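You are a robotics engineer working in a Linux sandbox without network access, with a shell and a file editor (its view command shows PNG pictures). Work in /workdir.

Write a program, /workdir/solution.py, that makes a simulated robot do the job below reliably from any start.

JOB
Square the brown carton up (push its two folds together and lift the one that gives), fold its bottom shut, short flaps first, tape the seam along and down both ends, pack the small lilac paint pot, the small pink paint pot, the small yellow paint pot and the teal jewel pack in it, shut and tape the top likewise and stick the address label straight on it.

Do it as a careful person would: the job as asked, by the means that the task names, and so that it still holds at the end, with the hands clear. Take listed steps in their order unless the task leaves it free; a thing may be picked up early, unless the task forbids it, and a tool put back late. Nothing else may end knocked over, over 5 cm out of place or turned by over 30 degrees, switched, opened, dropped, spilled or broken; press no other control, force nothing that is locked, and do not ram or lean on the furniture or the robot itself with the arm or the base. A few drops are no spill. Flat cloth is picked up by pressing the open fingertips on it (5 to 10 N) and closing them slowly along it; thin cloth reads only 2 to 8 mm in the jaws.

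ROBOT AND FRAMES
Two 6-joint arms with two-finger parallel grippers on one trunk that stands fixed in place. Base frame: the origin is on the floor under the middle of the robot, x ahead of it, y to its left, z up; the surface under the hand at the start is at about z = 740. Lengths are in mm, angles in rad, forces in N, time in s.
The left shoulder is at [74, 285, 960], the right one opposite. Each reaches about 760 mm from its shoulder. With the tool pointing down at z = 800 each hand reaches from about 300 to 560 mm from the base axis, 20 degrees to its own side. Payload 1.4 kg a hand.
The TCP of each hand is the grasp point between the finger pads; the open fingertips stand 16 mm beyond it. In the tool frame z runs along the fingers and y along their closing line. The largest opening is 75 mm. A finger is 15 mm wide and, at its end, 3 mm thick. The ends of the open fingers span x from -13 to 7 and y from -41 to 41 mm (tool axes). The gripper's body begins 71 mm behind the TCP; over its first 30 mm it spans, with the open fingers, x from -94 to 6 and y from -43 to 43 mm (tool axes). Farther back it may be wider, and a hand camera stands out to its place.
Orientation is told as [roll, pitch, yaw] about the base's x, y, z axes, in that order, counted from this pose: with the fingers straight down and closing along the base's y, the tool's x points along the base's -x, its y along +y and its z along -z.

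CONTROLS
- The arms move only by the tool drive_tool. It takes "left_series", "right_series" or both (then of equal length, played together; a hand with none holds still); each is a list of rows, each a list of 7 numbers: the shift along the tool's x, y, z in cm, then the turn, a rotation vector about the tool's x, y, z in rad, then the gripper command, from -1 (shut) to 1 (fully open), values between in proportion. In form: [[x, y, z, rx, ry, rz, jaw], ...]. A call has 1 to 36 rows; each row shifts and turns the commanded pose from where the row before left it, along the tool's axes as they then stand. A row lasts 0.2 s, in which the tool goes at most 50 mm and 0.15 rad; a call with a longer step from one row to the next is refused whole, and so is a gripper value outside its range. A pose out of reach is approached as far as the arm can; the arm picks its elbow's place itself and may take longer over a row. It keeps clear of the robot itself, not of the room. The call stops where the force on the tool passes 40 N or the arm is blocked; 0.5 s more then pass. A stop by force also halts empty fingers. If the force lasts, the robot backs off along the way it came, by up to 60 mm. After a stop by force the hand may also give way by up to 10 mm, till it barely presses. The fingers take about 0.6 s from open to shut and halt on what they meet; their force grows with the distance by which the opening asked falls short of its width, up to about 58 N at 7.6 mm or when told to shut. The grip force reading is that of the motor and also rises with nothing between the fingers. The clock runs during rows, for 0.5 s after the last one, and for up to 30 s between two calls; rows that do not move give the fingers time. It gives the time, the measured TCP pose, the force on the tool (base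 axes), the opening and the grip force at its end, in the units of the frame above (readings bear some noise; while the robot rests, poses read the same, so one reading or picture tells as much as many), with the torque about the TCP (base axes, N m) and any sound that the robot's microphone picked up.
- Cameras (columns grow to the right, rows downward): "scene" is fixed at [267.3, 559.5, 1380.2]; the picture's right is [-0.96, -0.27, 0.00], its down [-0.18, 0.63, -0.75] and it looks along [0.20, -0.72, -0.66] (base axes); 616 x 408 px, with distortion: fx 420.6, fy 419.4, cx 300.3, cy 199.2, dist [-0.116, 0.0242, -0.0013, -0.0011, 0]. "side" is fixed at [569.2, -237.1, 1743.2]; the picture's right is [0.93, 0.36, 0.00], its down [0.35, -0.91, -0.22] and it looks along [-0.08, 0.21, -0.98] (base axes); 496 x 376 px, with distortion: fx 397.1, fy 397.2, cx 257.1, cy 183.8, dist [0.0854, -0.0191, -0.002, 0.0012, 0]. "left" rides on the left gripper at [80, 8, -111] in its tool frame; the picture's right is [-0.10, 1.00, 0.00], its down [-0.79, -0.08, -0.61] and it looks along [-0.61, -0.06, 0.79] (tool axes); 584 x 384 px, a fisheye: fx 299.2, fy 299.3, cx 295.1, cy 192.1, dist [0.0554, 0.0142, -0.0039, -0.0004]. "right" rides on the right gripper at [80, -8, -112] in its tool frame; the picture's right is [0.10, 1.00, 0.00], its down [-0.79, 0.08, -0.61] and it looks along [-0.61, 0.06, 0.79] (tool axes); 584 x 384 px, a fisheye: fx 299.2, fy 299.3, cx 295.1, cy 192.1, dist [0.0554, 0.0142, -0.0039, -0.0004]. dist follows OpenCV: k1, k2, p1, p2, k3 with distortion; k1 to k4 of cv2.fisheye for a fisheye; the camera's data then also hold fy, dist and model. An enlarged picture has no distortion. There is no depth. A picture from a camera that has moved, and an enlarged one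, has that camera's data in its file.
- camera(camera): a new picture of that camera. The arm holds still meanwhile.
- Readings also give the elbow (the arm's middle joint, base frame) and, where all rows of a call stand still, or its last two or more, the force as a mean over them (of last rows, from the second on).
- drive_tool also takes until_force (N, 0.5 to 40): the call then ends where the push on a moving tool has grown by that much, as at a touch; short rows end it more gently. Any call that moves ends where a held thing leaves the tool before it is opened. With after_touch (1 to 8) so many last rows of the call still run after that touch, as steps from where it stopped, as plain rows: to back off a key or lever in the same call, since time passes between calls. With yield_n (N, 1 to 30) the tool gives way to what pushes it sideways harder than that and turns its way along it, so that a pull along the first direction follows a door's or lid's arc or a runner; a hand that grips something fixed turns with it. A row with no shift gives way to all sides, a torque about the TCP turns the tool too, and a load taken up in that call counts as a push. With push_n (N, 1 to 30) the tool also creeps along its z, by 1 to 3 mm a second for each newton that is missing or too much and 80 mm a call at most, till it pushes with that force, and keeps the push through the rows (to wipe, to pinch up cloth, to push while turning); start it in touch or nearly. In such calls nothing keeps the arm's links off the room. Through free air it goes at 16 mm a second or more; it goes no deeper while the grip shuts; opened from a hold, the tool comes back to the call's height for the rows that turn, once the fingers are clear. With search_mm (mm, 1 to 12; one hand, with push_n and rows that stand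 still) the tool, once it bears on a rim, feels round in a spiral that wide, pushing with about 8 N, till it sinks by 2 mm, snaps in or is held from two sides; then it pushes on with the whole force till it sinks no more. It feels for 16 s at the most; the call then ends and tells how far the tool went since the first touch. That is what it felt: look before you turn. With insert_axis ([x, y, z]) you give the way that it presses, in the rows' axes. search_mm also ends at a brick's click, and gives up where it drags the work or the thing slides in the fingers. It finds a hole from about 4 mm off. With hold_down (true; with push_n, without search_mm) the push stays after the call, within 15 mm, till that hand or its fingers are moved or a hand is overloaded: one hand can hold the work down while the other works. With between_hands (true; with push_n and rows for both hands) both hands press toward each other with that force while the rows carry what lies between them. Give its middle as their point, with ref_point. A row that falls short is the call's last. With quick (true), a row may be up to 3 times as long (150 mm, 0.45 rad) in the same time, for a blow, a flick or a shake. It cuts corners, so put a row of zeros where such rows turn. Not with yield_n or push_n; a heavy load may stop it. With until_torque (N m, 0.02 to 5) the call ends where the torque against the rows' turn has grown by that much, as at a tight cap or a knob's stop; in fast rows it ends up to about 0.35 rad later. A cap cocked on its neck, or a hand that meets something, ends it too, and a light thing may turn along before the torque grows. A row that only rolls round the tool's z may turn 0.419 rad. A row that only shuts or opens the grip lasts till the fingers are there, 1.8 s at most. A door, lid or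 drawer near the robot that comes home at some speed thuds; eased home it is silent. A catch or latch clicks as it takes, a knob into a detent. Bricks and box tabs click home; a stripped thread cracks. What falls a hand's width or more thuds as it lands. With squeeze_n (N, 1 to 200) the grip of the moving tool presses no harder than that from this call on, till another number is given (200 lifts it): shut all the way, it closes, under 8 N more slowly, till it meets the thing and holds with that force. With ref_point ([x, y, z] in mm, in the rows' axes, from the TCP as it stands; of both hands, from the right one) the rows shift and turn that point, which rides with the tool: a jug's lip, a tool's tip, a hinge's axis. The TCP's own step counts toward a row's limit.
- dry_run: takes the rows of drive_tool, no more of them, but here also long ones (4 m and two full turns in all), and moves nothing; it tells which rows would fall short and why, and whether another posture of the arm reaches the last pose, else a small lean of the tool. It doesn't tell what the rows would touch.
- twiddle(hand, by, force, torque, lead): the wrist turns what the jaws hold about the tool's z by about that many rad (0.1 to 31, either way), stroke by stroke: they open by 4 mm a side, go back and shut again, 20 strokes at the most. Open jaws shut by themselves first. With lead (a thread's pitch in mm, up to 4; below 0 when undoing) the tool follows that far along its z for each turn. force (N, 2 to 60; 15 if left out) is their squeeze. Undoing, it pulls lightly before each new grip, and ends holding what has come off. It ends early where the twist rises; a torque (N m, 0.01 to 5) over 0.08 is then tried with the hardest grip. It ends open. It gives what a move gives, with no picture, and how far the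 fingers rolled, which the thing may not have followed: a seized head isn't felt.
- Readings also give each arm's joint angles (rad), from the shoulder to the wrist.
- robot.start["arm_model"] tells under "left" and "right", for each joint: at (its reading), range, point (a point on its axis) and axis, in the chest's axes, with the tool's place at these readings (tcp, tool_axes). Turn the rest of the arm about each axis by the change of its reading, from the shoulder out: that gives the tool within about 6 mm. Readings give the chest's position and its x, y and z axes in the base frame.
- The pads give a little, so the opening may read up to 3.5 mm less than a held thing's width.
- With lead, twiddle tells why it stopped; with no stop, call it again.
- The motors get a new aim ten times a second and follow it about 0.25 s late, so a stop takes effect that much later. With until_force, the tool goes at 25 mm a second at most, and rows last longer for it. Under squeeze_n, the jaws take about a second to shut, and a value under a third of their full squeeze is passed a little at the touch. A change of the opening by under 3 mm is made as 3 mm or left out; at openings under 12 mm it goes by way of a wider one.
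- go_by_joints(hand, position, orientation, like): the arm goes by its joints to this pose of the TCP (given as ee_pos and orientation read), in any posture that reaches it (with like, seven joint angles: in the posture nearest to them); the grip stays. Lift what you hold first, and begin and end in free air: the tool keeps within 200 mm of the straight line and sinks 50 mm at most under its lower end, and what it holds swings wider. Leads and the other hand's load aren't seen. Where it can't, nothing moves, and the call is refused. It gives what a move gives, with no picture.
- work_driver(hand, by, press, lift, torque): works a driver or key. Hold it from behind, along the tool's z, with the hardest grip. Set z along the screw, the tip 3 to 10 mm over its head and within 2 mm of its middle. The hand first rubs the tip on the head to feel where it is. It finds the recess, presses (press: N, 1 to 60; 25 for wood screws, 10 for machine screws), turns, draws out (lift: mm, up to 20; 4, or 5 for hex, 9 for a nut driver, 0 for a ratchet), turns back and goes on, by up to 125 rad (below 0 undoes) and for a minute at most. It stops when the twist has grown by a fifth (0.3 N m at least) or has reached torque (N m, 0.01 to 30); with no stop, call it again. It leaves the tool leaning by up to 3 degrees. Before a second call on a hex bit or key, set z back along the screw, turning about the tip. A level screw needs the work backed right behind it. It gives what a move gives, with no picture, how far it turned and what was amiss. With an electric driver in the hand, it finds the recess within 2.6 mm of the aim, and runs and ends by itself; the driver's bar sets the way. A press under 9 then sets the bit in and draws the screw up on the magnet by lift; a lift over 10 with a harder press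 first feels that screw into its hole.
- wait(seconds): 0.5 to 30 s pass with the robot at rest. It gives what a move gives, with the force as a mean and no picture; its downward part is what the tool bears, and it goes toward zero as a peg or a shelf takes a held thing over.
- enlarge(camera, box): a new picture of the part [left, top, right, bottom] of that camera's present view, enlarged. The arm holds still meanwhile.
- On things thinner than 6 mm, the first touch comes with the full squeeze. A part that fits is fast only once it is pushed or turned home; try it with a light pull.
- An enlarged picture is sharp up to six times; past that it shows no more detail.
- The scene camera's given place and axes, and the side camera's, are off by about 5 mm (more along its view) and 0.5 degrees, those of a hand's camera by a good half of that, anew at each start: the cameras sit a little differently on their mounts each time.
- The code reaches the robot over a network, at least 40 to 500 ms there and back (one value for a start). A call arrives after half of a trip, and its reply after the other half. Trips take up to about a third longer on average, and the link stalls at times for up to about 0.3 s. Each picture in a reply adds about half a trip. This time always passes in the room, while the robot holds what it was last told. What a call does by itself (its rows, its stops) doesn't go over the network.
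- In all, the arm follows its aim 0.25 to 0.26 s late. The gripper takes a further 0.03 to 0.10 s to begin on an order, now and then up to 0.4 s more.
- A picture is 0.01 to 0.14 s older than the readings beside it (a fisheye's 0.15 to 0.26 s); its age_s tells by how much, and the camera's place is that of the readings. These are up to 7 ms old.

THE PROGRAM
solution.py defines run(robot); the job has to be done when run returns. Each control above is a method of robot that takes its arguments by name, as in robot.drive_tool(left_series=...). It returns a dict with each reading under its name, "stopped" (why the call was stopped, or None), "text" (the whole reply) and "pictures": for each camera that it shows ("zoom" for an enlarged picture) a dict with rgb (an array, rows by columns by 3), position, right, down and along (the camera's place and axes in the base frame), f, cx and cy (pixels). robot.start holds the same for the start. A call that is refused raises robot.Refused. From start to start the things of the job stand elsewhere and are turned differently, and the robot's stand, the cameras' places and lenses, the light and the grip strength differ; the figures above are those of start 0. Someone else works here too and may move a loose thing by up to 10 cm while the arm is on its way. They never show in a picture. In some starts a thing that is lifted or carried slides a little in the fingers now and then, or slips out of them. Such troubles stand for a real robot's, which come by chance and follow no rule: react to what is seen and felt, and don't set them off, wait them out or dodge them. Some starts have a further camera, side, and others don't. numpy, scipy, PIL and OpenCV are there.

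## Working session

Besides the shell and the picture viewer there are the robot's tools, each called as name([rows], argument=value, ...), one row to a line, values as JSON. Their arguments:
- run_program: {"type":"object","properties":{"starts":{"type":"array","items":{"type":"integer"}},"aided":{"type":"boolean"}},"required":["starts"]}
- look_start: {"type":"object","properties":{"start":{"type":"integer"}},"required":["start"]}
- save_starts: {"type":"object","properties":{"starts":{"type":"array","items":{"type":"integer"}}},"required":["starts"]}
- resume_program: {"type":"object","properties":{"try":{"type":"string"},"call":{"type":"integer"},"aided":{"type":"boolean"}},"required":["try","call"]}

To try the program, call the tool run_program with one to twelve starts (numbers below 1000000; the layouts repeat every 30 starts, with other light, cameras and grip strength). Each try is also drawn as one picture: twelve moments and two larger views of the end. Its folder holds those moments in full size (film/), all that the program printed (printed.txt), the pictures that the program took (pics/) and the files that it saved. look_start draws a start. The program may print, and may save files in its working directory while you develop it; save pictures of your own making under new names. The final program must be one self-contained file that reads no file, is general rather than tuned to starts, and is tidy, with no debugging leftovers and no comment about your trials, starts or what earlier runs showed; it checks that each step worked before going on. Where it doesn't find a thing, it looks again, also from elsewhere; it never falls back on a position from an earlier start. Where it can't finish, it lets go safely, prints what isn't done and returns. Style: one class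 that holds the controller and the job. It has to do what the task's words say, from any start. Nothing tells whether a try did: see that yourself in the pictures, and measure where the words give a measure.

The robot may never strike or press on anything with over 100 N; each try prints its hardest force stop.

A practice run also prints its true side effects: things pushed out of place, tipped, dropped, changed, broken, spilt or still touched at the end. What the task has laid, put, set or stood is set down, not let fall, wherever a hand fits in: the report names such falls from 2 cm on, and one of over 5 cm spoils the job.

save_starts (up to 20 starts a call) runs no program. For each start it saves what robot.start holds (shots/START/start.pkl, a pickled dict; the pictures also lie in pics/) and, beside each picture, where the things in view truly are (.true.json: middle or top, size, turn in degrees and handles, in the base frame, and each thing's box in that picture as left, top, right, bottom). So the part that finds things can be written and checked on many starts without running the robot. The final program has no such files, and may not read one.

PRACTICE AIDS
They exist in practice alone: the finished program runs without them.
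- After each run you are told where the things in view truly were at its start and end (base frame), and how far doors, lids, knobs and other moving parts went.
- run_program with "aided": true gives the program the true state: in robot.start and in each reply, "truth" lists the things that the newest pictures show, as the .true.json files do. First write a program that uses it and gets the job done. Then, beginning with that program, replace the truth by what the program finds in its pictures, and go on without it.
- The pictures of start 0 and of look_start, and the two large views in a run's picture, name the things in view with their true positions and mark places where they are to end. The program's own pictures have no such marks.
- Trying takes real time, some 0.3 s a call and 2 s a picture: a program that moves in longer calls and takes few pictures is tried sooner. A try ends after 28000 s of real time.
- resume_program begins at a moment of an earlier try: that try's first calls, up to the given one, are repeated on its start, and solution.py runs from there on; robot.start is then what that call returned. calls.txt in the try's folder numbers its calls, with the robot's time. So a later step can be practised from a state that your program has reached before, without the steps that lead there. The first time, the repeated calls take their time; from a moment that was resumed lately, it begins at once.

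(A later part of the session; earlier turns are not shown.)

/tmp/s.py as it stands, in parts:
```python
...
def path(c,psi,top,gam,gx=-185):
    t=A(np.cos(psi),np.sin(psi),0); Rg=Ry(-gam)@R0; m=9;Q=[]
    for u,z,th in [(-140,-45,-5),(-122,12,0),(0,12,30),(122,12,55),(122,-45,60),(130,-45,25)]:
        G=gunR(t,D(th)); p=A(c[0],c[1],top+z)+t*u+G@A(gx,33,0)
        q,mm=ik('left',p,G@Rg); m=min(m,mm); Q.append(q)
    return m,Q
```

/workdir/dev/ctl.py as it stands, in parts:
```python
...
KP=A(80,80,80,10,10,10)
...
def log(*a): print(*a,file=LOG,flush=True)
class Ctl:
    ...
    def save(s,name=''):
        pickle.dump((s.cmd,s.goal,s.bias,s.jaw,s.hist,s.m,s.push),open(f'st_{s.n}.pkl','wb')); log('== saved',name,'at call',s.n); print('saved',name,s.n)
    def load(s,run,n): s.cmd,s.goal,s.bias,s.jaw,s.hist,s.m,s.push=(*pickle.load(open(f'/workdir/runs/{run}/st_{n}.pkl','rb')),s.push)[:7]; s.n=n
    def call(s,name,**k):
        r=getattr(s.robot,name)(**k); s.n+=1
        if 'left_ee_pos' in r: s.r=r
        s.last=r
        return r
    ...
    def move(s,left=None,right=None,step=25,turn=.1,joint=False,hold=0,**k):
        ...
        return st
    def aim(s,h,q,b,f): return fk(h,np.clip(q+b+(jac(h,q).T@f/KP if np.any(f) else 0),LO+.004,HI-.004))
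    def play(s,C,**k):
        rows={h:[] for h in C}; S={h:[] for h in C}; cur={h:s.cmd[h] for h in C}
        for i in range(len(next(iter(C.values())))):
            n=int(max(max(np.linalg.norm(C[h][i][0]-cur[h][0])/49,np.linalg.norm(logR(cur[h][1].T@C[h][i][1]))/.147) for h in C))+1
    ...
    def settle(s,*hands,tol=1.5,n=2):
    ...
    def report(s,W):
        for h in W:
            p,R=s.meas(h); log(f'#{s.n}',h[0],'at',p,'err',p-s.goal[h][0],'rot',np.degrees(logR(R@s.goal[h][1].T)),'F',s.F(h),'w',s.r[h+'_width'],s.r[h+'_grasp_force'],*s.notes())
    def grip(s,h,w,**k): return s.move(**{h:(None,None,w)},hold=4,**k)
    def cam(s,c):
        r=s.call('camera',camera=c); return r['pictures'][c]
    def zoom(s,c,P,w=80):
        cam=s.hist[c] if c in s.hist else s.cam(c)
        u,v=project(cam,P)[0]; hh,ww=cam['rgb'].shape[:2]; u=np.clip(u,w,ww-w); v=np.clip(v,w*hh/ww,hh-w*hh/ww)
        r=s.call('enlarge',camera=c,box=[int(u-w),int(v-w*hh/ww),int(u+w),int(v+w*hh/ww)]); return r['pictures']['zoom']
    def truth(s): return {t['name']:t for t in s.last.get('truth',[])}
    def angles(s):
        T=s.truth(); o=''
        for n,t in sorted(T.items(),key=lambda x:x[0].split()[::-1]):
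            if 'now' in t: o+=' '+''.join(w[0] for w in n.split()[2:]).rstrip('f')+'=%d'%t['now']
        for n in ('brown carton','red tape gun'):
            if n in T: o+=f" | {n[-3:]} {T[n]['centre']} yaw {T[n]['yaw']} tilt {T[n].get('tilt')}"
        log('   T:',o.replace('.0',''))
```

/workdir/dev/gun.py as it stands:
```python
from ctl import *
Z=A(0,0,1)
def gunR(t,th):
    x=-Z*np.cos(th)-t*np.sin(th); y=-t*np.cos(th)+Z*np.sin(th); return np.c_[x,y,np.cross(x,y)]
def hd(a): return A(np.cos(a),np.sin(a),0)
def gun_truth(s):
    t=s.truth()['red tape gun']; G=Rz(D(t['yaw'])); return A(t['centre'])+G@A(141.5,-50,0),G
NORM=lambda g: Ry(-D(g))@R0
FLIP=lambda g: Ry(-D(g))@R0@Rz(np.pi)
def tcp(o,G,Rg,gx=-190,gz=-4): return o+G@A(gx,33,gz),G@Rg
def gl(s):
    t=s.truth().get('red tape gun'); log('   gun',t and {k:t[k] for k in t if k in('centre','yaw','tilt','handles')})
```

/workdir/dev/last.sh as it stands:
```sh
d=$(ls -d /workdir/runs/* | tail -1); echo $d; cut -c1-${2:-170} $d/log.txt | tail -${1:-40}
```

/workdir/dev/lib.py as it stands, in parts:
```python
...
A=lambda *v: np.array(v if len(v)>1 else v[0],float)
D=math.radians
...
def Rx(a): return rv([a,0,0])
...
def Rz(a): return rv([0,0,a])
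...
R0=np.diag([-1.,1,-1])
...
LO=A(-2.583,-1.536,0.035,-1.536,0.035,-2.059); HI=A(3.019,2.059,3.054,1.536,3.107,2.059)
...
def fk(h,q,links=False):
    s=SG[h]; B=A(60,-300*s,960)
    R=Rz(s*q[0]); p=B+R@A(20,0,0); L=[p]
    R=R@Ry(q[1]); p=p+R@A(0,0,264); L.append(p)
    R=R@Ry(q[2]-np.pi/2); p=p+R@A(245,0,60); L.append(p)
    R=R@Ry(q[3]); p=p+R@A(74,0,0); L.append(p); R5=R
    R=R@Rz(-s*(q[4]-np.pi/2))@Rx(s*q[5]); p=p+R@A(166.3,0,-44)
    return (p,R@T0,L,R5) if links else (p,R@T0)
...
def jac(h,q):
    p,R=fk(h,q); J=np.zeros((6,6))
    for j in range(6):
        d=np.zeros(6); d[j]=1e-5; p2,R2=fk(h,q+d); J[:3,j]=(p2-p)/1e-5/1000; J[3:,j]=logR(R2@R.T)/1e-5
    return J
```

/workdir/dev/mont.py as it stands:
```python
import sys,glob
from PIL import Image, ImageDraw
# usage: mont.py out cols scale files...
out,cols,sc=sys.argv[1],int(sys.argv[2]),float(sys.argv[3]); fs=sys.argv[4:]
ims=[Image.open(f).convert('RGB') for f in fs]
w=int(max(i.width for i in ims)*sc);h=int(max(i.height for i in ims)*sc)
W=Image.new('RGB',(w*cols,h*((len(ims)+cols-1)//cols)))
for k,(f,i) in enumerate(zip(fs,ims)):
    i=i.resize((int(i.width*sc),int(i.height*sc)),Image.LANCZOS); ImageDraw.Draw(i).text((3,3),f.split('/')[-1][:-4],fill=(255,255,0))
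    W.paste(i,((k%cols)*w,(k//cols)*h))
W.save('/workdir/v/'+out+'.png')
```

```bash
cd /workdir; dev/last.sh 45 170
```

```text
/workdir/runs/020_start24
#25 r at [356.    4.1 777.7] err [-0.  -1.5 -0.3] rot [-0.3  0.2 -0.1] F [-3.9 -3.8  1.2] w 21.8 57.3
#26 r at [355.9   3.4 779.3] err [-0.1 -2.2 -8.7] rot [-0.5  0.3  0. ] F [-0.5 -1.9 -5.3] w 21.8 57.1
   gun {'centre': [390.0, -22.0, 782.0], 'yaw': -59.0, 'tilt': 1, 'handles': [[327.0, 49.0, 782.0]]}
#28 r at [350.5   0.5 781.8] err [ -5.5  -5.1 -16.2] rot [-1.3  1.8 -0. ] F [-0.3 -1.9 -5.8] w 21.8 57.2
   gun {'centre': [385.0, -25.0, 783.0], 'yaw': -59.0, 'tilt': 3, 'handles': [[322.0, 46.0, 785.0]]}
#30 r at [351.9   1.  796.8] err [ -4.1  -4.6 -11.2] rot [-1.1  1.7 -0.1] F [-2.   0.6 -0.1] w 23.0 0.6
   gun {'centre': [385.0, -21.0, 782.0], 'yaw': -60.0, 'tilt': 0, 'handles': [[322.0, 51.0, 782.0]]}
#32 r at [353.2   1.3 805.8] err [ -2.8  -4.3 -12.2] rot [-1.   1.1 -0. ] F [-1.4 -0.9 -2.5] w 21.8 56.9
   gun {'centre': [385.0, -21.0, 783.0], 'yaw': -59.0, 'tilt': 2, 'handles': [[321.0, 50.0, 784.0]]}
#34 r at [351.5   1.1 810.2] err [ -4.5  -4.5 -17.8] rot [-1.1  1.9 -0.1] F [-0.3  0.2 -6.1] w 21.8 57.4
   gun {'centre': [383.0, -21.0, 787.0], 'yaw': -59.0, 'tilt': 3, 'handles': [[319.0, 49.0, 789.0]]}
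#36 r at [351.8   1.5 820.4] err [ -4.2  -4.1 -17.6] rot [-1.   2.  -0.1] F [-0.4 -0.8 -6.4] w 21.8 57.1
   gun {'centre': [383.0, -20.0, 798.0], 'yaw': -59.0, 'tilt': 3, 'handles': [[320.0, 51.0, 800.0]]}
#38 r at [351.9   1.5 829.7] err [ -4.1  -4.1 -18.3] rot [-1.1  2.  -0.1] F [-0.1 -0.4 -7.1] w 21.8 57.3
   gun {'centre': [383.0, -20.0, 807.0], 'yaw': -59.0, 'tilt': 3, 'handles': [[320.0, 51.0, 809.0]]}
== saved  at call 40
```

```bash
cd /workdir
python3 - <<'E'
import re
t=open('/workdir/dev/ctl.py').read()
t=t.replace("""    def aim(s,h,q,b,f): return fk(h,np.clip(q+b+(jac(h,q).T@f/KP if np.any(f) else 0),LO+.004,HI-.004))""",
"""    def aim(s,h,q,b,f):
        if s.m.get('load'+h):
            w,c=s.m['load'+h]; up=A(0,0,w); f=f+np.r_[up,np.cross(fk(h,q)[1]@c/1000,up)]
        return fk(h,np.clip(q+b+(jac(h,q).T@f/KP if np.any(f) else 0),LO+.004,HI-.004))""")
open('/workdir/dev/ctl.py','w').write(t)
E
cat > solution.py <<'E'
import sys; sys.path.insert(0,'/workdir/dev')
from gun import *
def run(robot):
    s=Ctl(robot); s.load('020_start24',40)
    p,R=s.goal['right']
    s.move(right=(p-A(0,0,45),R),step=10); s.grip('right',50); s.cam('right'); o,G=gun_truth(s)
    p,R=tcp(o,G,FLIP(0),-180,-4); s.move(right=(p,R),step=10); s.settle('right'); s.grip('right',0)
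    s.m['loadright']=(4.3,A(70,0,0))
    s.move(right=(p+A(0,0,150),R),step=15); s.cam('right'); gl(s)
    t=hd(D(135)); o=A(510,-120,764)
    s.move(right=tcp(o+Z*60,gunR(t,D(30)),FLIP(0),-180),joint=True); s.move(left=(A(330,100,800),Rz(D(-45))@Rx(D(-25))@R0,0),joint=True); s.settle('right'); s.cam('scene'); gl(s); s.save()
    s.move(left=(A(330,100,760),None,0,A(0,0,-10)),step=10)
    for dz in (30,15,5,-5,-15):
        s.move(right=tcp(o+Z*dz,gunR(t,D(30)),FLIP(0),-180),step=8)
    s.zoom('scene',o,50); s.save()
    for u in (20,40,60,90,120):
        s.move(right=tcp(o-Z*15+t*u,gunR(t,D(30)),FLIP(0),-180),step=8)
    s.zoom('scene',o+t*60,50); s.zoom('side',o+t*60,50); s.save()
E
```

```text
(no output)
```

resume_program(try="020_start24", call=40, aided=true)

```text
start 24: the program ran to its end; ended at 78 s after 27 calls; force stops 0; side effects: class carton left bottom is still touched; class gun is still touched; picture: runs/021_start24/film.png
truly, at the start (base frame, mm): brown carton middle [411.0, 33.0, 742.0], turned -72.0 degrees; small lilac paint pot middle [312.0, -321.0, 759.0], turned 157.0 degrees; brown carton inside top [368.0, 19.0, 818.0], turned -72.0 degrees; small pink paint pot middle [469.0, -315.0, 759.0], turned -79.0 degrees; small yellow paint pot middle [297.0, -185.0, 759.0], turned -104.0 degrees; teal jewel pack middle [377.0, -411.0, 753.0], turned 26.0 degrees; address label middle [601.0, -312.0, 815.0], turned -96.0 degrees; brown carton left bottom flap middle [319.0, 39.0, 748.0], turned to 0.0 degrees (shut 90.0, open 0.0); brown carton front bottom flap middle [326.0, 5.0, 742.0], turned to 0.0 degrees (shut 90.0, open 0.0); brown carton left wall middle [400.0, 66.0, 748.0], turned to 2.0 degrees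 (shut 90.0, open 0.0); brown carton back bottom flap middle [374.0, -138.0, 751.0], turned to 0.0 degrees (shut 90.0, open 0.0); brown carton right bottom flap middle [388.0, -170.0, 744.0], turned to -0.0 degrees (shut 90.0, open 0.0); brown carton back wall middle [458.0, -110.0, 751.0], turned to 178.0 degrees (shut 90.0, open 0.0); brown carton left top flap middle [480.0, 93.0, 748.0], turned to 0.0 degrees (shut 90.0, open 0.0); brown carton front top flap middle [495.0, 61.0, 742.0], turned to 0.0 degrees (shut 90.0, open 0.0); label feeder middle [627.0, -314.0, 777.0], turned -96.0 degrees
truly, at the end (base frame, mm): brown carton middle [411.0, 33.0, 742.0], turned -72.0 degrees; small lilac paint pot middle [312.0, -321.0, 759.0], turned 157.0 degrees; brown carton inside top [368.0, 19.0, 818.0], turned -72.0 degrees; small pink paint pot middle [469.0, -315.0, 759.0], turned -79.0 degrees; small yellow paint pot middle [297.0, -185.0, 759.0], turned -104.0 degrees; teal jewel pack middle [377.0, -411.0, 753.0], turned 26.0 degrees; address label middle [601.0, -312.0, 815.0], turned -96.0 degrees; red tape gun middle [406.0, -20.0, 909.0], turned -43.0 degrees; brown carton left bottom flap middle [319.0, 39.0, 748.0], turned to 0.2 degrees (shut 90.0, open 0.0); brown carton left wall middle [399.0, 66.0, 748.0], turned to 2.0 degrees (shut 90.0, open 0.0); brown carton front bottom flap middle [326.0, 5.0, 742.0], turned to 0.0 degrees (shut 90.0, open 0.0); brown carton left top flap middle [480.0, 93.0, 748.0], turned to 0.0 degrees (shut 90.0, open 0.0); brown carton front top flap middle [495.0, 61.0, 742.0], turned to 0.0 degrees (shut 90.0, open 0.0); brown carton back wall middle [458.0, -110.0, 751.0], turned to 178.0 degrees (shut 90.0, open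 0.0); brown carton back bottom flap middle [374.0, -138.0, 751.0], turned to 0.2 degrees (shut 90.0, open 0.0); brown carton back top flap middle [542.0, -82.0, 751.0], turned to 0.0 degrees (shut 90.0, open 0.0)
truly, parts that move: brown carton left bottom flap turns from 90 (shut) to 0 (open) degrees: 0 at the start, 0 to 0.3 on the way, 0.2 at the end; brown carton front bottom flap turns from 90 (shut) to 0 (open) degrees: 0 at the start, 0 to 0.1 on the way, 0 at the end; brown carton left wall turns from 90 (shut) to 0 (open) degrees: 2 at the start, 2 to 2 on the way, 2 at the end; brown carton back bottom flap turns from 90 (shut) to 0 (open) degrees: 0 at the start, 0 to 0.2 on the way, 0.2 at the end; brown carton right bottom flap turns from 90 (shut) to 0 (open) degrees: -0 at the start, -0 to -0 on the way, -0 at the end; brown carton back wall turns from 90 (shut) to 0 (open) degrees: 178 at the start, 178 to 178 on the way, 178 at the end; brown carton left top flap turns from 90 (shut) to 0 (open) degrees: 0 at the start, 0 to 0 on the way, 0 at the end; brown carton front top flap turns from 90 (shut) to 0 (open) degrees: 0 at the start, 0 to 0 on the way, 0 at the end
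saved  53
saved  60
saved  67
```

```bash
cd /workdir; dev/last.sh 45 170; d=$(ls -d runs/* | tail -1); python3 dev/mont.py a 2 1 $(ls $d/pics/*.png | tail -n 4)
```

```text
/workdir/runs/021_start24
#41 r at [350.5   1.4 794. ] err [-5.5 -4.2 -9. ] rot [-0.5  1.6 -0.1] F [-0.3  0.9 -1.9] w 21.8 57.4
#42 r at [353.4   1.2 794.2] err [-2.6 -4.4 -8.8] rot [-0.7  0.7 -0.1] F [-0.1  0.3 -0.1] w 49.9 0.1
#44 r at [347.8   2.3 780.3] err [-1.2 -1.5  2.3] rot [-0.1  0.3  0.3] F [ 0.4 -0.2  2.3] w 49.9 0.1
#45 r at [349.6   4.8 777.1] err [ 0.6  1.  -0.9] rot [ 0.2 -0.3  0. ] F [-1.1 -2.7  1.8] w 49.9 0.0
#46 r at [349.2   4.1 776.9] err [ 0.2  0.3 -1.1] rot [ 0.  -0.5 -0.5] F [-1.2 -2.6  1.9] w 21.8 57.0
#47 r at [349.4   3.1 922.9] err [ 0.4 -0.7 -5.1] rot [-0.8  0.  -0.3] F [ 0.8 -1.1 -5.8] w 21.8 57.4
   gun {'centre': [381.0, -20.0, 927.0], 'yaw': -59.0, 'tilt': 1, 'handles': [[318.0, 51.0, 926.0]]}
#49 r at [468.9 -75.5 985.4] err [ -0.5  -1.8 -11. ] rot [-1.3  2.3 -0.4] F [ 3.5  2.1 -5.9] w 21.8 57.2
#50 l at [329.9  99.7 800.7] err [-0.1 -0.3  0.7] rot [ 0.1 -0.1  0.3] F [-5.2  1.8  1. ] w 0.0 40.7
#51 r at [469.2 -73.4 999. ] err [-0.2  0.3  2.6] rot [ 0.5 -0.3  0.2] F [ 2.9  1.3 -3.4] w 21.8 57.1
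#52 r at [469.1 -73.3 998.9] err [-0.3  0.4  2.5] rot [ 0.5 -0.3  0.2] F [ 1.9  1.4 -3.5] w 21.8 56.9
   gun {'centre': [485.0, -103.0, 974.0], 'yaw': -45.0, 'tilt': 89, 'handles': [[439.0, -58.0, 1045.0]]}
== saved  at call 53
#54 l at [328.5  99.9 760.1] err [-1.5 -0.1  0.1] rot [-0.2 -0.2 -0.6] F [ 1.2  1.2 12.2] w 0.0 41.2
#55 r at [467.2 -73.6 962.5] err [-2.2  0.1 -3.9] rot [-0.2  1.2  0.1] F [ 0.5  0.8 -0.9] w 21.8 57.5
#56 r at [467.5 -73.5 946.8] err [-1.9  0.2 -4.6] rot [-0.3  1.3  0.1] F [ 1.6  0.9 -0.5] w 21.8 56.8
#57 r at [468.7 -73.  939. ] err [-0.7  0.7 -2.4] rot [-0.1  0.9  0.1] F [ 1.1  0.9 -0.7] w 21.8 57.5
#58 r at [469.  -73.1 935.2] err [-0.4  0.6  3.8] rot [ 0.3 -0.3  0.1] F [-0.6  0.6  0. ] w 21.8 56.5
#59 r at [469.9 -72.8 932.8] err [ 0.5  0.9 11.4] rot [ 0.3 -2.1  0. ] F [1.  0.7 1.5] w 21.8 57.2
== saved  at call 60
#61 r at [458.2 -59.4 932.9] err [ 2.9  0.2 11.5] rot [-0.1 -2.8  0.2] F [ 3.   1.2 -4.5] w 21.8 57.1
#62 r at [444.2 -46.  932.7] err [ 3.1 -0.5 11.3] rot [-0.  -2.7  0.3] F [ 2.9  1.  -3.3] w 21.8 57.2
#63 r at [429.1 -30.8 932.8] err [ 2.1  0.5 11.4] rot [-0.2 -2.8  0.2] F [ 3.1  1.4 -5.9] w 21.8 56.9
#64 r at [407.8  -9.7 932.5] err [ 2.   0.4 11.1] rot [-0.4 -2.6  0.2] F [ 2.7  1.3 -4. ] w 21.8 57.0
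#65 r at [386.5  11.9 932.3] err [ 2.   0.8 10.9] rot [-0.5 -2.6  0.2] F [ 1.7  0.6 -2.7] w 21.8 56.6
== saved  at call 67
```

View /workdir/v/a.png

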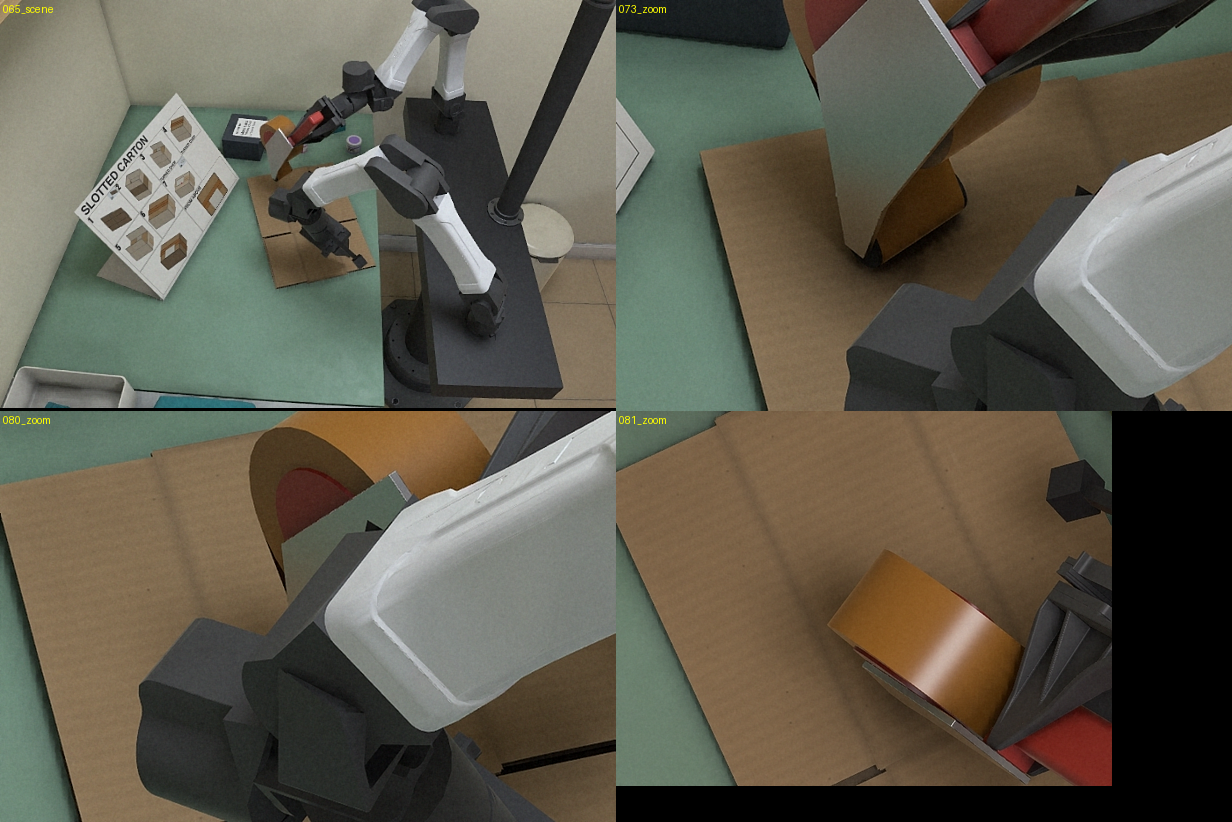

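```bash
cd /workdir; cat > solution.py <<'E'
import sys; sys.path.insert(0,'/workdir/dev')
from gun import *
def run(robot):
    s=Ctl(robot); s.load('021_start24',53)
    t=hd(D(135)); o=A(520,-110,764)
    s.move(left=(A(280,380,950),R0),joint=True)
    def g(u,dz,th,f=0,**k): s.move(right=(*tcp(o+Z*dz+t*u,gunR(t,D(th)),FLIP(0),-180),None,np.r_[-Z*f,np.cross(gunR(t,D(th))@A(.18,-.033,0),-Z*f)]),**k)
    for th,f in ((30,14),(0,6),(-25,6),(60,8)):
        log('th',th,f)
        g(0,30,th); g(0,0,th,step=8); g(0,0,th,f,hold=5); g(80,0,th,f,step=8); g(80,30,th,0,step=8); s.zoom('scene',o+t*40,40); s.save()
E
```

```text
(no output)
```

resume_program(try="021_start24", call=53, aided=true)

```text
start 24: the program crashed; ended at 100 s after 20 calls; force stops 0; side effects: class gun is still touched; picture: runs/022_start24/film.png
truly, at the start (base frame, mm): brown carton middle [411.0, 33.0, 742.0], turned -72.0 degrees; small lilac paint pot middle [312.0, -321.0, 759.0], turned 157.0 degrees; brown carton inside top [368.0, 19.0, 818.0], turned -72.0 degrees; small pink paint pot middle [469.0, -315.0, 759.0], turned -79.0 degrees; small yellow paint pot middle [297.0, -185.0, 759.0], turned -104.0 degrees; teal jewel pack middle [377.0, -411.0, 753.0], turned 26.0 degrees; address label middle [601.0, -312.0, 815.0], turned -96.0 degrees; brown carton left bottom flap middle [319.0, 39.0, 748.0], turned to 0.0 degrees (shut 90.0, open 0.0); brown carton front bottom flap middle [326.0, 5.0, 742.0], turned to 0.0 degrees (shut 90.0, open 0.0); brown carton left wall middle [400.0, 66.0, 748.0], turned to 2.0 degrees (shut 90.0, open 0.0); brown carton back bottom flap middle [374.0, -138.0, 751.0], turned to 0.0 degrees (shut 90.0, open 0.0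); brown carton right bottom flap middle [388.0, -170.0, 744.0], turned to -0.0 degrees (shut 90.0, open 0.0); brown carton back wall middle [458.0, -110.0, 751.0], turned to 178.0 degrees (shut 90.0, open 0.0); brown carton left top flap middle [480.0, 93.0, 748.0], turned to 0.0 degrees (shut 90.0, open 0.0); brown carton front top flap middle [495.0, 61.0, 742.0], turned to 0.0 degrees (shut 90.0, open 0.0); label feeder middle [627.0, -314.0, 777.0], turned -96.0 degrees
truly, at the end (base frame, mm): brown carton middle [411.0, 33.0, 742.0], turned -72.0 degrees; small lilac paint pot middle [312.0, -321.0, 759.0], turned 157.0 degrees; brown carton inside top [368.0, 19.0, 818.0], turned -72.0 degrees; small pink paint pot middle [469.0, -315.0, 759.0], turned -79.0 degrees; small yellow paint pot middle [297.0, -185.0, 759.0], turned -104.0 degrees; teal jewel pack middle [377.0, -411.0, 753.0], turned 26.0 degrees; address label middle [601.0, -312.0, 815.0], turned -96.0 degrees; red tape gun middle [440.0, -43.0, 878.0], turned -48.0 degrees; brown carton left wall middle [400.0, 66.0, 748.0], turned to 2.0 degrees (shut 90.0, open 0.0); brown carton front bottom flap middle [326.0, 5.0, 742.0], turned to 0.1 degrees (shut 90.0, open 0.0); brown carton back wall middle [458.0, -110.0, 751.0], turned to 178.0 degrees (shut 90.0, open 0.0); brown carton left bottom flap middle [319.0, 39.0, 748.0], turned to 0.3 degrees (shut 90.0, open 0.0); brown carton front top flap middle [495.0, 61.0, 742.0], turned to 0.0 degrees (shut 90.0, open 0.0); brown carton left top flap middle [480.0, 93.0, 748.0], turned to 0.0 degrees (shut 90.0, open 0.0); brown carton back bottom flap middle [374.0, -138.0, 751.0], turned to 0.2 degrees (shut 90.0, open 0.0); brown carton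 back top flap middle [542.0, -82.0, 751.0], turned to 0.4 degrees (shut 90.0, open 0.0)
truly, parts that move: brown carton left bottom flap turns from 90 (shut) to 0 (open) degrees: 0 at the start, 0 to 0.3 on the way, 0.3 at the end; brown carton front bottom flap turns from 90 (shut) to 0 (open) degrees: 0 at the start, 0 to 0.1 on the way, 0.1 at the end; brown carton left wall turns from 90 (shut) to 0 (open) degrees: 2 at the start, 2 to 2 on the way, 2 at the end; brown carton back bottom flap turns from 90 (shut) to 0 (open) degrees: 0 at the start, 0 to 0.2 on the way, 0.2 at the end; brown carton right bottom flap turns from 90 (shut) to 0 (open) degrees: -0 at the start, -0 to -0 on the way, -0 at the end; brown carton back wall turns from 90 (shut) to 0 (open) degrees: 178 at the start, 178 to 178 on the way, 178 at the end; brown carton left top flap turns from 90 (shut) to 0 (open) degrees: 0 at the start, 0 to 0 on the way, 0 at the end; brown carton front top flap turns from 90 (shut) to 0 (open) degrees: 0 at the start, 0 to 0 on the way, 0 at the end
saved  60
saved  66
saved  72
Traceback (most recent call last):
  File "solution.py", line 10, in run
    g(0,30,th); g(0,0,th,step=8); g(0,0,th,f,hold=5); g(80,0,th,f,step=8); g(80,30,th,0,step=8); s.zoom('scene',o+t*40,40); s.save()
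                ~^^^^^^^^^^^^^^^
  File "solution.py", line 7, in g
    def g(u,dz,th,f=0,**k): s.move(right=(*tcp(o+Z*dz+t*u,gunR(t,D(th)),FLIP(0),-180),None,np.r_[-Z*f,np.cross(gunR(t,D(th))@A(.18,-.033,0),-Z*f)]),**k)
                            ~~~~~~^^^^^^^^^^^^^^^^^^^^^^^^^^^^^^^^^^^^^^^^^^^^^^^^^^^^^^^^^^^^^^^^^^^^^^^^^^^^^^^^^^^^^^^^^^^^^^^^^^^^^^^^^^^^^^^^^^^^^^
  File "/workdir/dev/ctl.py", line 56, in move
    if m<-.05: raise RuntimeError('unreachable')
               ^^^^^^^^^^^^^^^^^^^^^^^^^^^^^^^^^
RuntimeError: unreachable
```

```bash
cd /workdir; dev/last.sh 45 170; d=$(ls -d runs/* | tail -1); python3 dev/mont.py a 2 1 $(ls $d/pics/*.png | tail -n 4)
```

```text
/workdir/runs/022_start24
#54 l at [278.3 376.1 949.1] err [-1.7 -3.9 -0.9] rot [-0.4  0.2 -0.3] F [2.6 0.3 1.4] w 0.0 40.6
th 30 14
#55 r at [475.2 -64.3 955.6] err [ -4.2  -0.6 -10.8] rot [-0.9  2.5  0.2] F [-3.  -2.8 -3.1] w 21.8 57.3
#56 r at [478.4 -62.9 936.3] err [-1.   0.8 -0.1] rot [ 0.2  0.1 -0. ] F [ 0.6  0.9 -0.3] w 21.8 56.4
#57 r at [474.6 -63.7 926. ] err [ -4.8   0.  -10.4] rot [-0.2  1.9  0.1] F [-0.9 -0.1 10.3] w 21.8 57.0
#58 r at [423.3 -17.7 926.4] err [  0.5 -10.5 -10. ] rot [-2.4  0.5 -1.7] F [ 3.2 -0.9  6. ] w 21.8 57.0
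#59 r at [423.2 -10.5 964.7] err [ 0.4 -3.3 -1.7] rot [-0.4  0.4 -1.2] F [-0.3 -0.4 -6.9] w 21.8 57.3
== saved  at call 60
th 0 6
#61 r at [ 549.  -135.   980.8] err [ 2.8 -4.5  6.8] rot [-0.6 -1.7 -1.5] F [-3.4 -1.8 -2.6] w 21.8 56.4
#62 r at [ 545.  -133.4  944.1] err [-1.2 -2.9  0.1] rot [ 0.   0.7 -0.4] F [ 0.7  0.4 -1.4] w 21.8 56.8
#63 r at [ 543.7 -133.3  940.7] err [-2.5 -2.8 -3.3] rot [ 0.1  0.7 -0.3] F [0.5 0.2 3.9] w 21.8 57.4
#64 r at [490.3 -75.8 945.1] err [ 0.7 -1.9  1.1] rot [ 0.5 -0.4 -0.5] F [ 3.7  0.2 -0.4] w 21.8 57.1
#65 r at [489.5 -73.5 973.5] err [-0.1  0.4 -0.5] rot [ 0.4 -0.  -0.4] F [-0.1 -0.9 -6.7] w 21.8 56.9
== saved  at call 66
th -25 6
#67 r at [ 598.5 -185.1  947.3] err [ 0.7 -3.   4.1] rot [-0.5 -1.1 -1.1] F [-5.3  0.  -3.3] w 21.8 57.0
#68 r at [ 595.9 -184.2  914.9] err [-1.9 -2.1  1.7] rot [ 0.5  1.1 -0.2] F [-3.1  0.8 -1.3] w 21.8 57.6
#69 r at [ 595.6 -184.   911.5] err [-2.2 -1.9 -1.7] rot [ 0.5  1.  -0.1] F [-4.   0.4  3.5] w 21.8 57.5
#70 r at [ 544.6 -127.9  918. ] err [ 3.4 -2.4  4.8] rot [ 0.3 -1.4 -0.7] F [ 4.1 -0.5  0.4] w 21.8 57.1
#71 r at [ 540.5 -125.6  940.8] err [-0.7 -0.1 -2.4] rot [ 0.2  0.3 -0.7] F [ 1.8  0.  -6.7] w 21.8 57.2
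== saved  at call 72
th 60 8
!! unreachable right [424.3  -8.6 912.6] [0.74, 0.59, 2.57, -1.58, 1.53, -1.05] -0.04
#73 r at [416.6  -8.  882.8] err [ -7.7   0.6 -29.8] rot [-4.   6.4  1.1] F [ 0.4  0.9 -1.4] w 21.8 57.1
!! unreachable right [424.3  -8.6 882.6] [0.74, 0.74, 2.54, -1.71, 1.53, -1.05] -0.17
```

View /workdir/v/a.png

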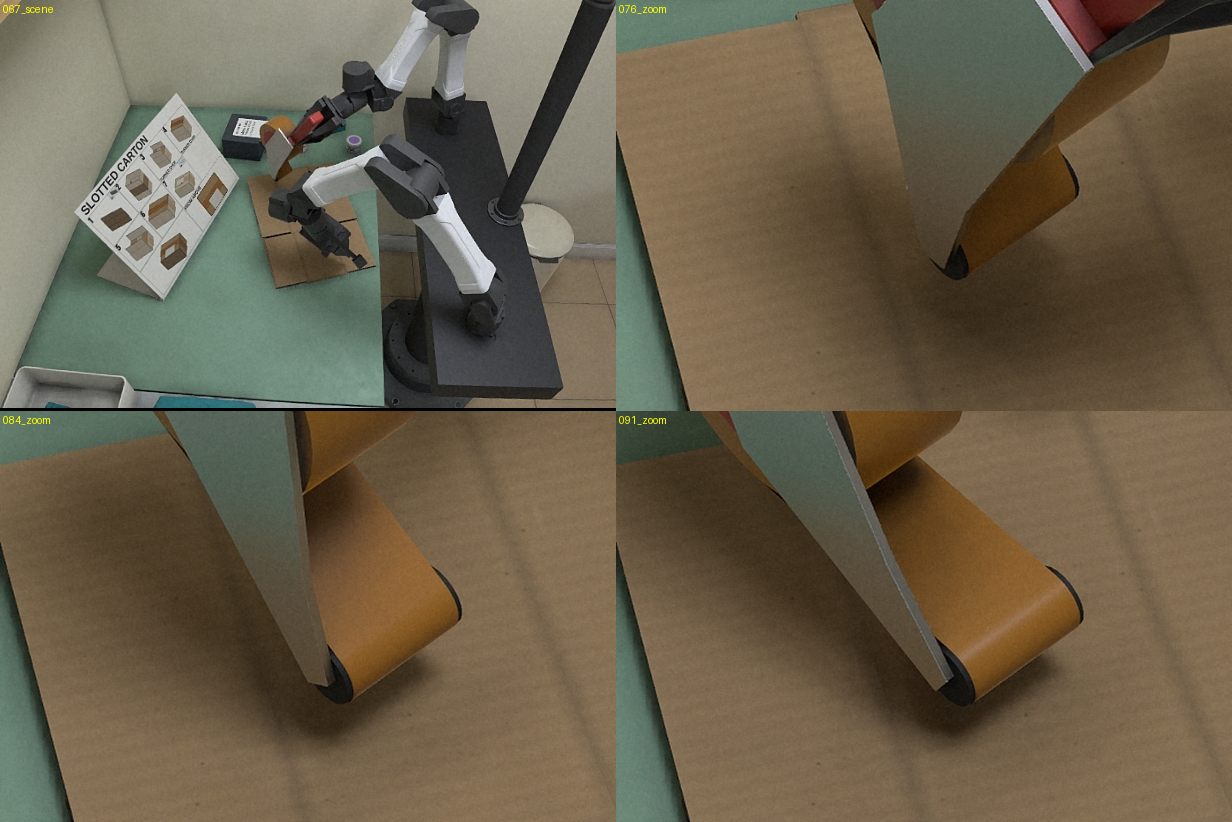

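```bash
cd /workdir
cat > solution.py <<'E'
import sys; sys.path.insert(0,'/workdir/dev')
from gun import *
def run(robot):
    s=Ctl(robot); s.load('015_start24',24); Y=Rz(D(18)); o=A(409,34,740); s.verbose=False
    P=lambda x,y,z: o+Y@A(x,y,z)
    C=lambda a: P(0,-110-150*np.cos(D(a)),150*np.sin(D(a)))
    for a,f in [(15,16),(25,11),(35,7),(50,5),(65,4)]:
        s.move(left=(None,None,None,Y@A(0,-f,-2)),right=(C(a)+Y@A(0,-4,9),Y@Ry(-D(a*.25))@Rx(D(-6-a*.1))@R0,0,Y@A(0,f,0)),step=8); s.report(['right']); s.angles()
    s.move(left=(None,None,None,Y@A(0,0,-2)),right=[(C(45)+Y@A(0,-4,5),None,0,A(0,0,0)),(C(30)+Y@A(0,-20,5),None)],step=10); s.cam('scene'); s.angles(); s.save()
    a=s.truth()['brown carton left wall']['now']
    RC=Y@Ry(D(-15))@Rx(D(25))@R0
    K=lambda a,dy=0,dz=0: C(a)+Y@A(0,20+dy,-9+dz)-RC@A(0,0,16)
    s.move(right=[(K(a,-20,40),RC,45),(K(a,-20,5),RC),(K(a,0,3),RC)],step=15); s.report(H); s.angles()
    s.move(right=[(K(b,8,-5),RC) for b in (50,60,70,80)],step=10); s.report(H); s.angles(); s.cam('scene'); s.save()
    s.move(left=(P(0,170,60),None,0,A(0,0,0)),right=(K(85,8,-12),RC))
    s.move(left=(P(-60,260,200),R0)); s.angles()
    for b in (110,130,145,155):
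        s.move(right=[(K(c,6,-10),RC) for c in range(90,b+1,5)],step=10); s.report(['right']); s.angles()
        if b==145: s.cam('scene')
        s.move(right=[(K(c,-3,2),RC) for c in range(b,b-76,-5)],step=10); s.angles()
    s.move(right=(K(90,-20,50),RC)); s.cam('scene'); s.angles(); s.call('wait',seconds=30); s.angles(); s.save()
E
```

```text
(no output)
```

resume_program(try="015_start24", call=24, aided=true)

```text
start 24: the program ran to its end; ended at 125 s after 24 calls; force stops 0; side effects: none; picture: runs/023_start24/film.png
truly, at the start (base frame, mm): brown carton middle [411.0, 33.0, 742.0], turned -72.0 degrees; small lilac paint pot middle [312.0, -321.0, 759.0], turned 157.0 degrees; brown carton inside top [368.0, 19.0, 818.0], turned -72.0 degrees; small pink paint pot middle [469.0, -315.0, 759.0], turned -79.0 degrees; small yellow paint pot middle [297.0, -185.0, 759.0], turned -104.0 degrees; teal jewel pack middle [377.0, -411.0, 753.0], turned 26.0 degrees; address label middle [601.0, -312.0, 815.0], turned -96.0 degrees; brown carton left bottom flap middle [319.0, 39.0, 748.0], turned to 0.0 degrees (shut 90.0, open 0.0); brown carton front bottom flap middle [326.0, 5.0, 742.0], turned to 0.0 degrees (shut 90.0, open 0.0); brown carton left wall middle [400.0, 66.0, 748.0], turned to 2.0 degrees (shut 90.0, open 0.0); brown carton back bottom flap middle [374.0, -138.0, 751.0], turned to 0.0 degrees (shut 90.0, open 0.0); brown carton right bottom flap middle [388.0, -170.0, 744.0], turned to -0.0 degrees (shut 90.0, open 0.0); brown carton back wall middle [458.0, -110.0, 751.0], turned to 178.0 degrees (shut 90.0, open 0.0); brown carton left top flap middle [480.0, 93.0, 748.0], turned to 0.0 degrees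 (shut 90.0, open 0.0); brown carton front top flap middle [495.0, 61.0, 742.0], turned to 0.0 degrees (shut 90.0, open 0.0); label feeder middle [627.0, -314.0, 777.0], turned -96.0 degrees
truly, at the end (base frame, mm): brown carton middle [372.0, 119.0, 742.0], turned -65.0 degrees; small lilac paint pot middle [312.0, -321.0, 759.0], turned 157.0 degrees; brown carton inside top [332.0, 100.0, 818.0], turned -65.0 degrees; small pink paint pot middle [469.0, -315.0, 759.0], turned -79.0 degrees; small yellow paint pot middle [297.0, -185.0, 759.0], turned -104.0 degrees; teal jewel pack middle [377.0, -411.0, 753.0], turned 26.0 degrees; address label middle [601.0, -312.0, 815.0], turned -96.0 degrees; brown carton back wall middle [435.0, -14.0, 776.0], turned to 168.4 degrees (shut 90.0, open 0.0); brown carton back bottom flap middle [354.0, -52.0, 776.0], turned to 0.0 degrees (shut 90.0, open 0.0); brown carton right bottom flap middle [373.0, -83.0, 757.0], turned to 0.8 degrees (shut 90.0, open 0.0); brown carton back top flap middle [515.0, 24.0, 776.0], turned to 0.0 degrees (shut 90.0, open 0.0); brown carton left wall middle [356.0, 153.0, 761.0], turned to 11.6 degrees (shut 90.0, open 0.0); brown carton left bottom flap middle [279.0, 116.0, 761.0], turned to 0.1 degrees (shut 90.0, open 0.0); brown carton left top flap middle [433.0, 189.0, 761.0], turned to 0.1 degrees (shut 90.0, open 0.0); brown carton front bottom flap middle [292.0, 81.0, 742.0], turned to 0.7 degrees (shut 90.0, open 0.0); brown carton front top flap middle [452.0, 157.0, 742.0], turned to 0.0 degrees (shut 90.0, open 0.0)
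truly, parts that move: brown carton left bottom flap turns from 90 (shut) to 0 (open) degrees: 0 at the start, 0 to 0.1 on the way, 0.1 at the end; brown carton front bottom flap turns from 90 (shut) to 0 (open) degrees: 0 at the start, 0 to 1 on the way, 0.7 at the end; brown carton left wall turns from 90 (shut) to 0 (open) degrees: 2 at the start, 2 to 79.1 on the way, 11.6 at the end; brown carton back bottom flap turns from 90 (shut) to 0 (open) degrees: 0 at the start, 0 to 0 on the way, 0 at the end; brown carton right bottom flap turns from 90 (shut) to 0 (open) degrees: -0 at the start, -0 to 0.9 on the way, 0.8 at the end; brown carton back wall turns from 90 (shut) to 0 (open) degrees: 178 at the start, 100.9 to 178 on the way, 168.4 at the end; brown carton left top flap turns from 90 (shut) to 0 (open) degrees: 0 at the start, 0 to 0.1 on the way, 0.1 at the end; brown carton front top flap turns from 90 (shut) to 0 (open) degrees: 0 at the start, 0 to 0 on the way, 0 at the end
saved  31
saved  34
saved  48
```

```bash
cd /workdir; dev/last.sh 45 150; d=$(ls -d runs/* | tail -1); python3 dev/mont.py a 2 .8 $(ls $d/pics/*scene.png | tail -n 4)
```

```text
/workdir/runs/023_start24
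#25 r at [ 485.9 -207.   784.2] err [-3.1  5.2 -3.6] rot [ 1.4  0.8 -0.2] F [ 10.6 -12.6   0.8] w 0.0 37.1
   T:  bb=0 fb=0 lb=0 rb=0 bt=0 ft=0 lt=0 bw=167 lw=12 | ton [404, 30, 742] yaw -72 tilt 0
#26 r at [ 485.4 -200.   811.5] err [-0.8  3.7 -0.9] rot [1.  0.3 0.7] F [ 9.7 -9.   1.4] w 0.0 37.1
   T:  bb=0 fb=0 lb=0 rb=0 bt=0 ft=0 lt=0 bw=156 lw=23 | ton [405, 30, 742] yaw -71 tilt 0
#27 r at [ 484.5 -190.1  833. ] err [ 2.3  1.2 -2. ] rot [-0.1 -0.2  0.6] F [ 6.6 -5.8  2. ] w 0.0 36.7
   T:  bb=0 fb=0 lb=0 rb=0 bt=0 ft=0 lt=0 bw=147 lw=32 | ton [408, 31, 742] yaw -72 tilt 0
#28 r at [ 476.9 -166.5  864.5] err [ 2.9 -0.4  0.6] rot [-0.4 -0.5  0.7] F [ 6.4 -3.8  1.8] w 0.0 36.5
   T:  bb=0 fb=0 lb=0 rb=0 bt=0 ft=0 lt=0 bw=132 lw=48 | ton [415, 33, 742] yaw -73 tilt 0
#29 r at [ 467.1 -134.2  889.6] err [3.3 0.5 4.7] rot [-0.1 -1.   0.9] F [ 6.  -1.5  4.3] w 0.0 36.6
   T:  bb=0 fb=0 lb=0 rb=0 bt=0 ft=0 lt=0 bw=115 lw=64 | ton [416, 32, 743] yaw -73 tilt 0
   T:  bb=0 fb=0 lb=0 rb=0 bt=0 ft=0 lt=0 bw=159 lw=20 | ton [414, 32, 742] yaw -74 tilt 0
== saved  at call 31
#32 l at [372.6 145.6 758. ] err [-0.6  1.3  6. ] rot [-0.   0.4  0.3] F [1.3 3.2 2.9] w 0.0 36.7
#32 r at [ 477.8 -193.5  799.4] err [-0.9 -0.7 -1.1] rot [-0.2  0.   0.6] F [ 4.7 -1.1 -0.4] w 45.2 0.5
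   T:  bb=0 fb=0 lb=0 rb=0 bt=0 ft=0 lt=0 bw=161 lw=18 | ton [414, 32, 742] yaw -74 tilt 0
#33 l at [372.6 145.7 757.9] err [-0.6  1.4  5.9] rot [-0.   0.4  0.3] F [1.8 0.9 3.3] w 0.0 36.8
#33 r at [454.  -84.7 900.6] err [13.1 -8.4 12.9] rot [-0.5 -2.8 -1.4] F [ 0.2 -4.4  4. ] w 46.0 3.6
   T:  bb=0 fb=0 lb=0 rb=0 bt=0 ft=0 lt=0 bw=101 lw=78 | ton [417, 32, 743] yaw -72 tilt 0
== saved  at call 34
   T:  bb=0 fb=0 lb=0 rb=0 bt=0 lt=0 rt=0 bw=158 lw=21 | ton [373, 114, 742] yaw -65 tilt 0
#37 r at [417.1  -5.  876.8] err [-0.5 -0.3  0.8] rot [ 0.1 -0.2  0.6] F [-5.6 -3.5 -0.3] w 45.2 0.0
   T:  bb=0 fb=0 lb=0 rb=0 bt=0 ft=0 rt=0 bw=158 lw=21 | ton [373, 114, 742] yaw -65 tilt 0
   T:  bb=0 lb=0 rb=0 bt=0 lt=0 rt=0 bw=158 lw=21 | ton [373, 114, 742] yaw -65 tilt 0
#39 r at [403.1  38.5 853. ] err [-0.6  0.3  3.1] rot [ 0.  -0.3  0.8] F [-4.1 -4.2  1. ] w 45.2 0.1
   T:  bb=0 fb=0 lb=0 rb=0 bt=0 ft=0 rt=0 bw=158 lw=21 | ton [373, 114, 742] yaw -65 tilt 0
   T:  bb=0 lb=0 rb=0 bt=0 lt=0 rt=0 bw=158 lw=21 | ton [373, 114, 742] yaw -65 tilt 0
#41 r at [397.3  64.4 826. ] err [1.8 1.  5. ] rot [ 0.4 -0.9  0.3] F [-3.8 -3.2  0.9] w 45.2 0.1
   T:  bb=0 fb=0 lb=0 rb=0 bt=0 ft=0 lt=0 bw=160 lw=19 | ton [373, 115, 742] yaw -65 tilt 0
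   T:  bb=0 fb=0 lb=0 rb=0 bt=0 lt=0 rt=0 bw=160 lw=19 | ton [373, 115, 742] yaw -65 tilt 0
#44 r at [394.8  78.  806.5] err [3.3 2.2 8.1] rot [ 0.7 -1.2  0.5] F [-2.3 -3.   1.8] w 45.2 0.1
   T:  bb=0 fb=0 lb=0 bt=0 ft=0 lt=0 rt=0 bw=168 lw=11 | ton [372, 119, 742] yaw -65 tilt 0
   T:  bb=0 fb=0 lb=0 rb=0 bt=0 lt=0 rt=0 bw=168 lw=11 | ton [372, 119, 742] yaw -65 tilt 0
   T:  bb=0 fb=0 lb=0 rb=0 bt=0 ft=0 lt=0 bw=168 lw=11 | ton [372, 119, 742] yaw -65 tilt 0
   T:  bb=0 fb=0 lb=0 rb=0 bt=0 ft=0 lt=0 bw=168 lw=11 | ton [372, 119, 742] yaw -65 tilt 0
== saved  at call 48
```

View /workdir/v/a.png

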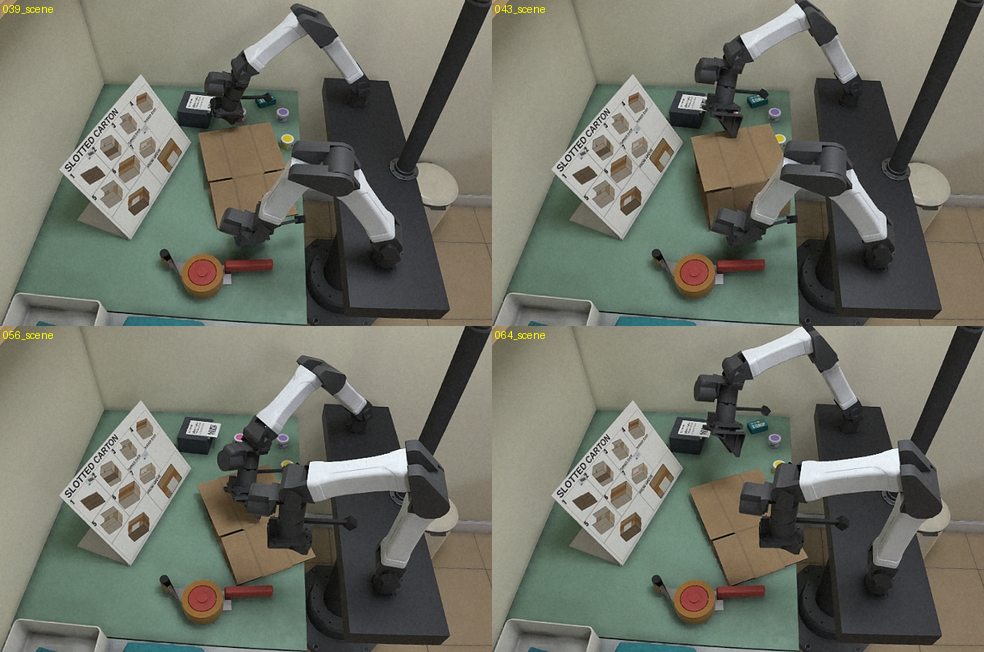

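```bash
cd /workdir; cat > solution.py <<'E'
import sys; sys.path.insert(0,'/workdir/dev')
from gun import *
def run(robot):
    s=Ctl(robot); s.load('023_start24',34); Y=Rz(D(18)); o=A(409,34,740); s.verbose=False
    P=lambda x,y,z: o+Y@A(x,y,z)
    C=lambda a: P(0,-110-150*np.cos(D(a)),150*np.sin(D(a)))
    RC=Y@Ry(D(-15))@Rx(D(25))@R0
    K=lambda a,dy=0,dz=0: C(a)+Y@A(0,20+dy,-9+dz)-RC@A(0,0,16)
    s.move(left=(P(0,120,9),Y@Rx(D(-52))@R0)); s.report(H); s.angles()
    s.move(right=[(K(b,8,-10),RC) for b in (90,100,108)],step=10); s.report(H); s.angles()
    s.move(left=(P(0,190,60),None,0,A(0,0,0))); s.angles()
    s.move(left=(P(-100,330,200),R0)); s.angles(); s.save()
    for b in (120,140,155):
        s.move(right=[(K(c,0,-10),RC) for c in range(110,b+1,5)],step=10); s.report(['right']); s.angles()
        s.cam('scene')
        s.move(right=[(K(c,-3,-4),RC) for c in range(b,109,-5)],step=10); s.angles(); s.save()
    for b in (100,90,80,70,60):
        s.move(right=(K(b,-3,-2),RC),step=10); s.angles()
    s.move(right=(K(60,-30,50),RC)); s.cam('scene'); s.angles(); s.call('wait',seconds=30); s.angles(); s.save()
E
```

```text
(no output)
```

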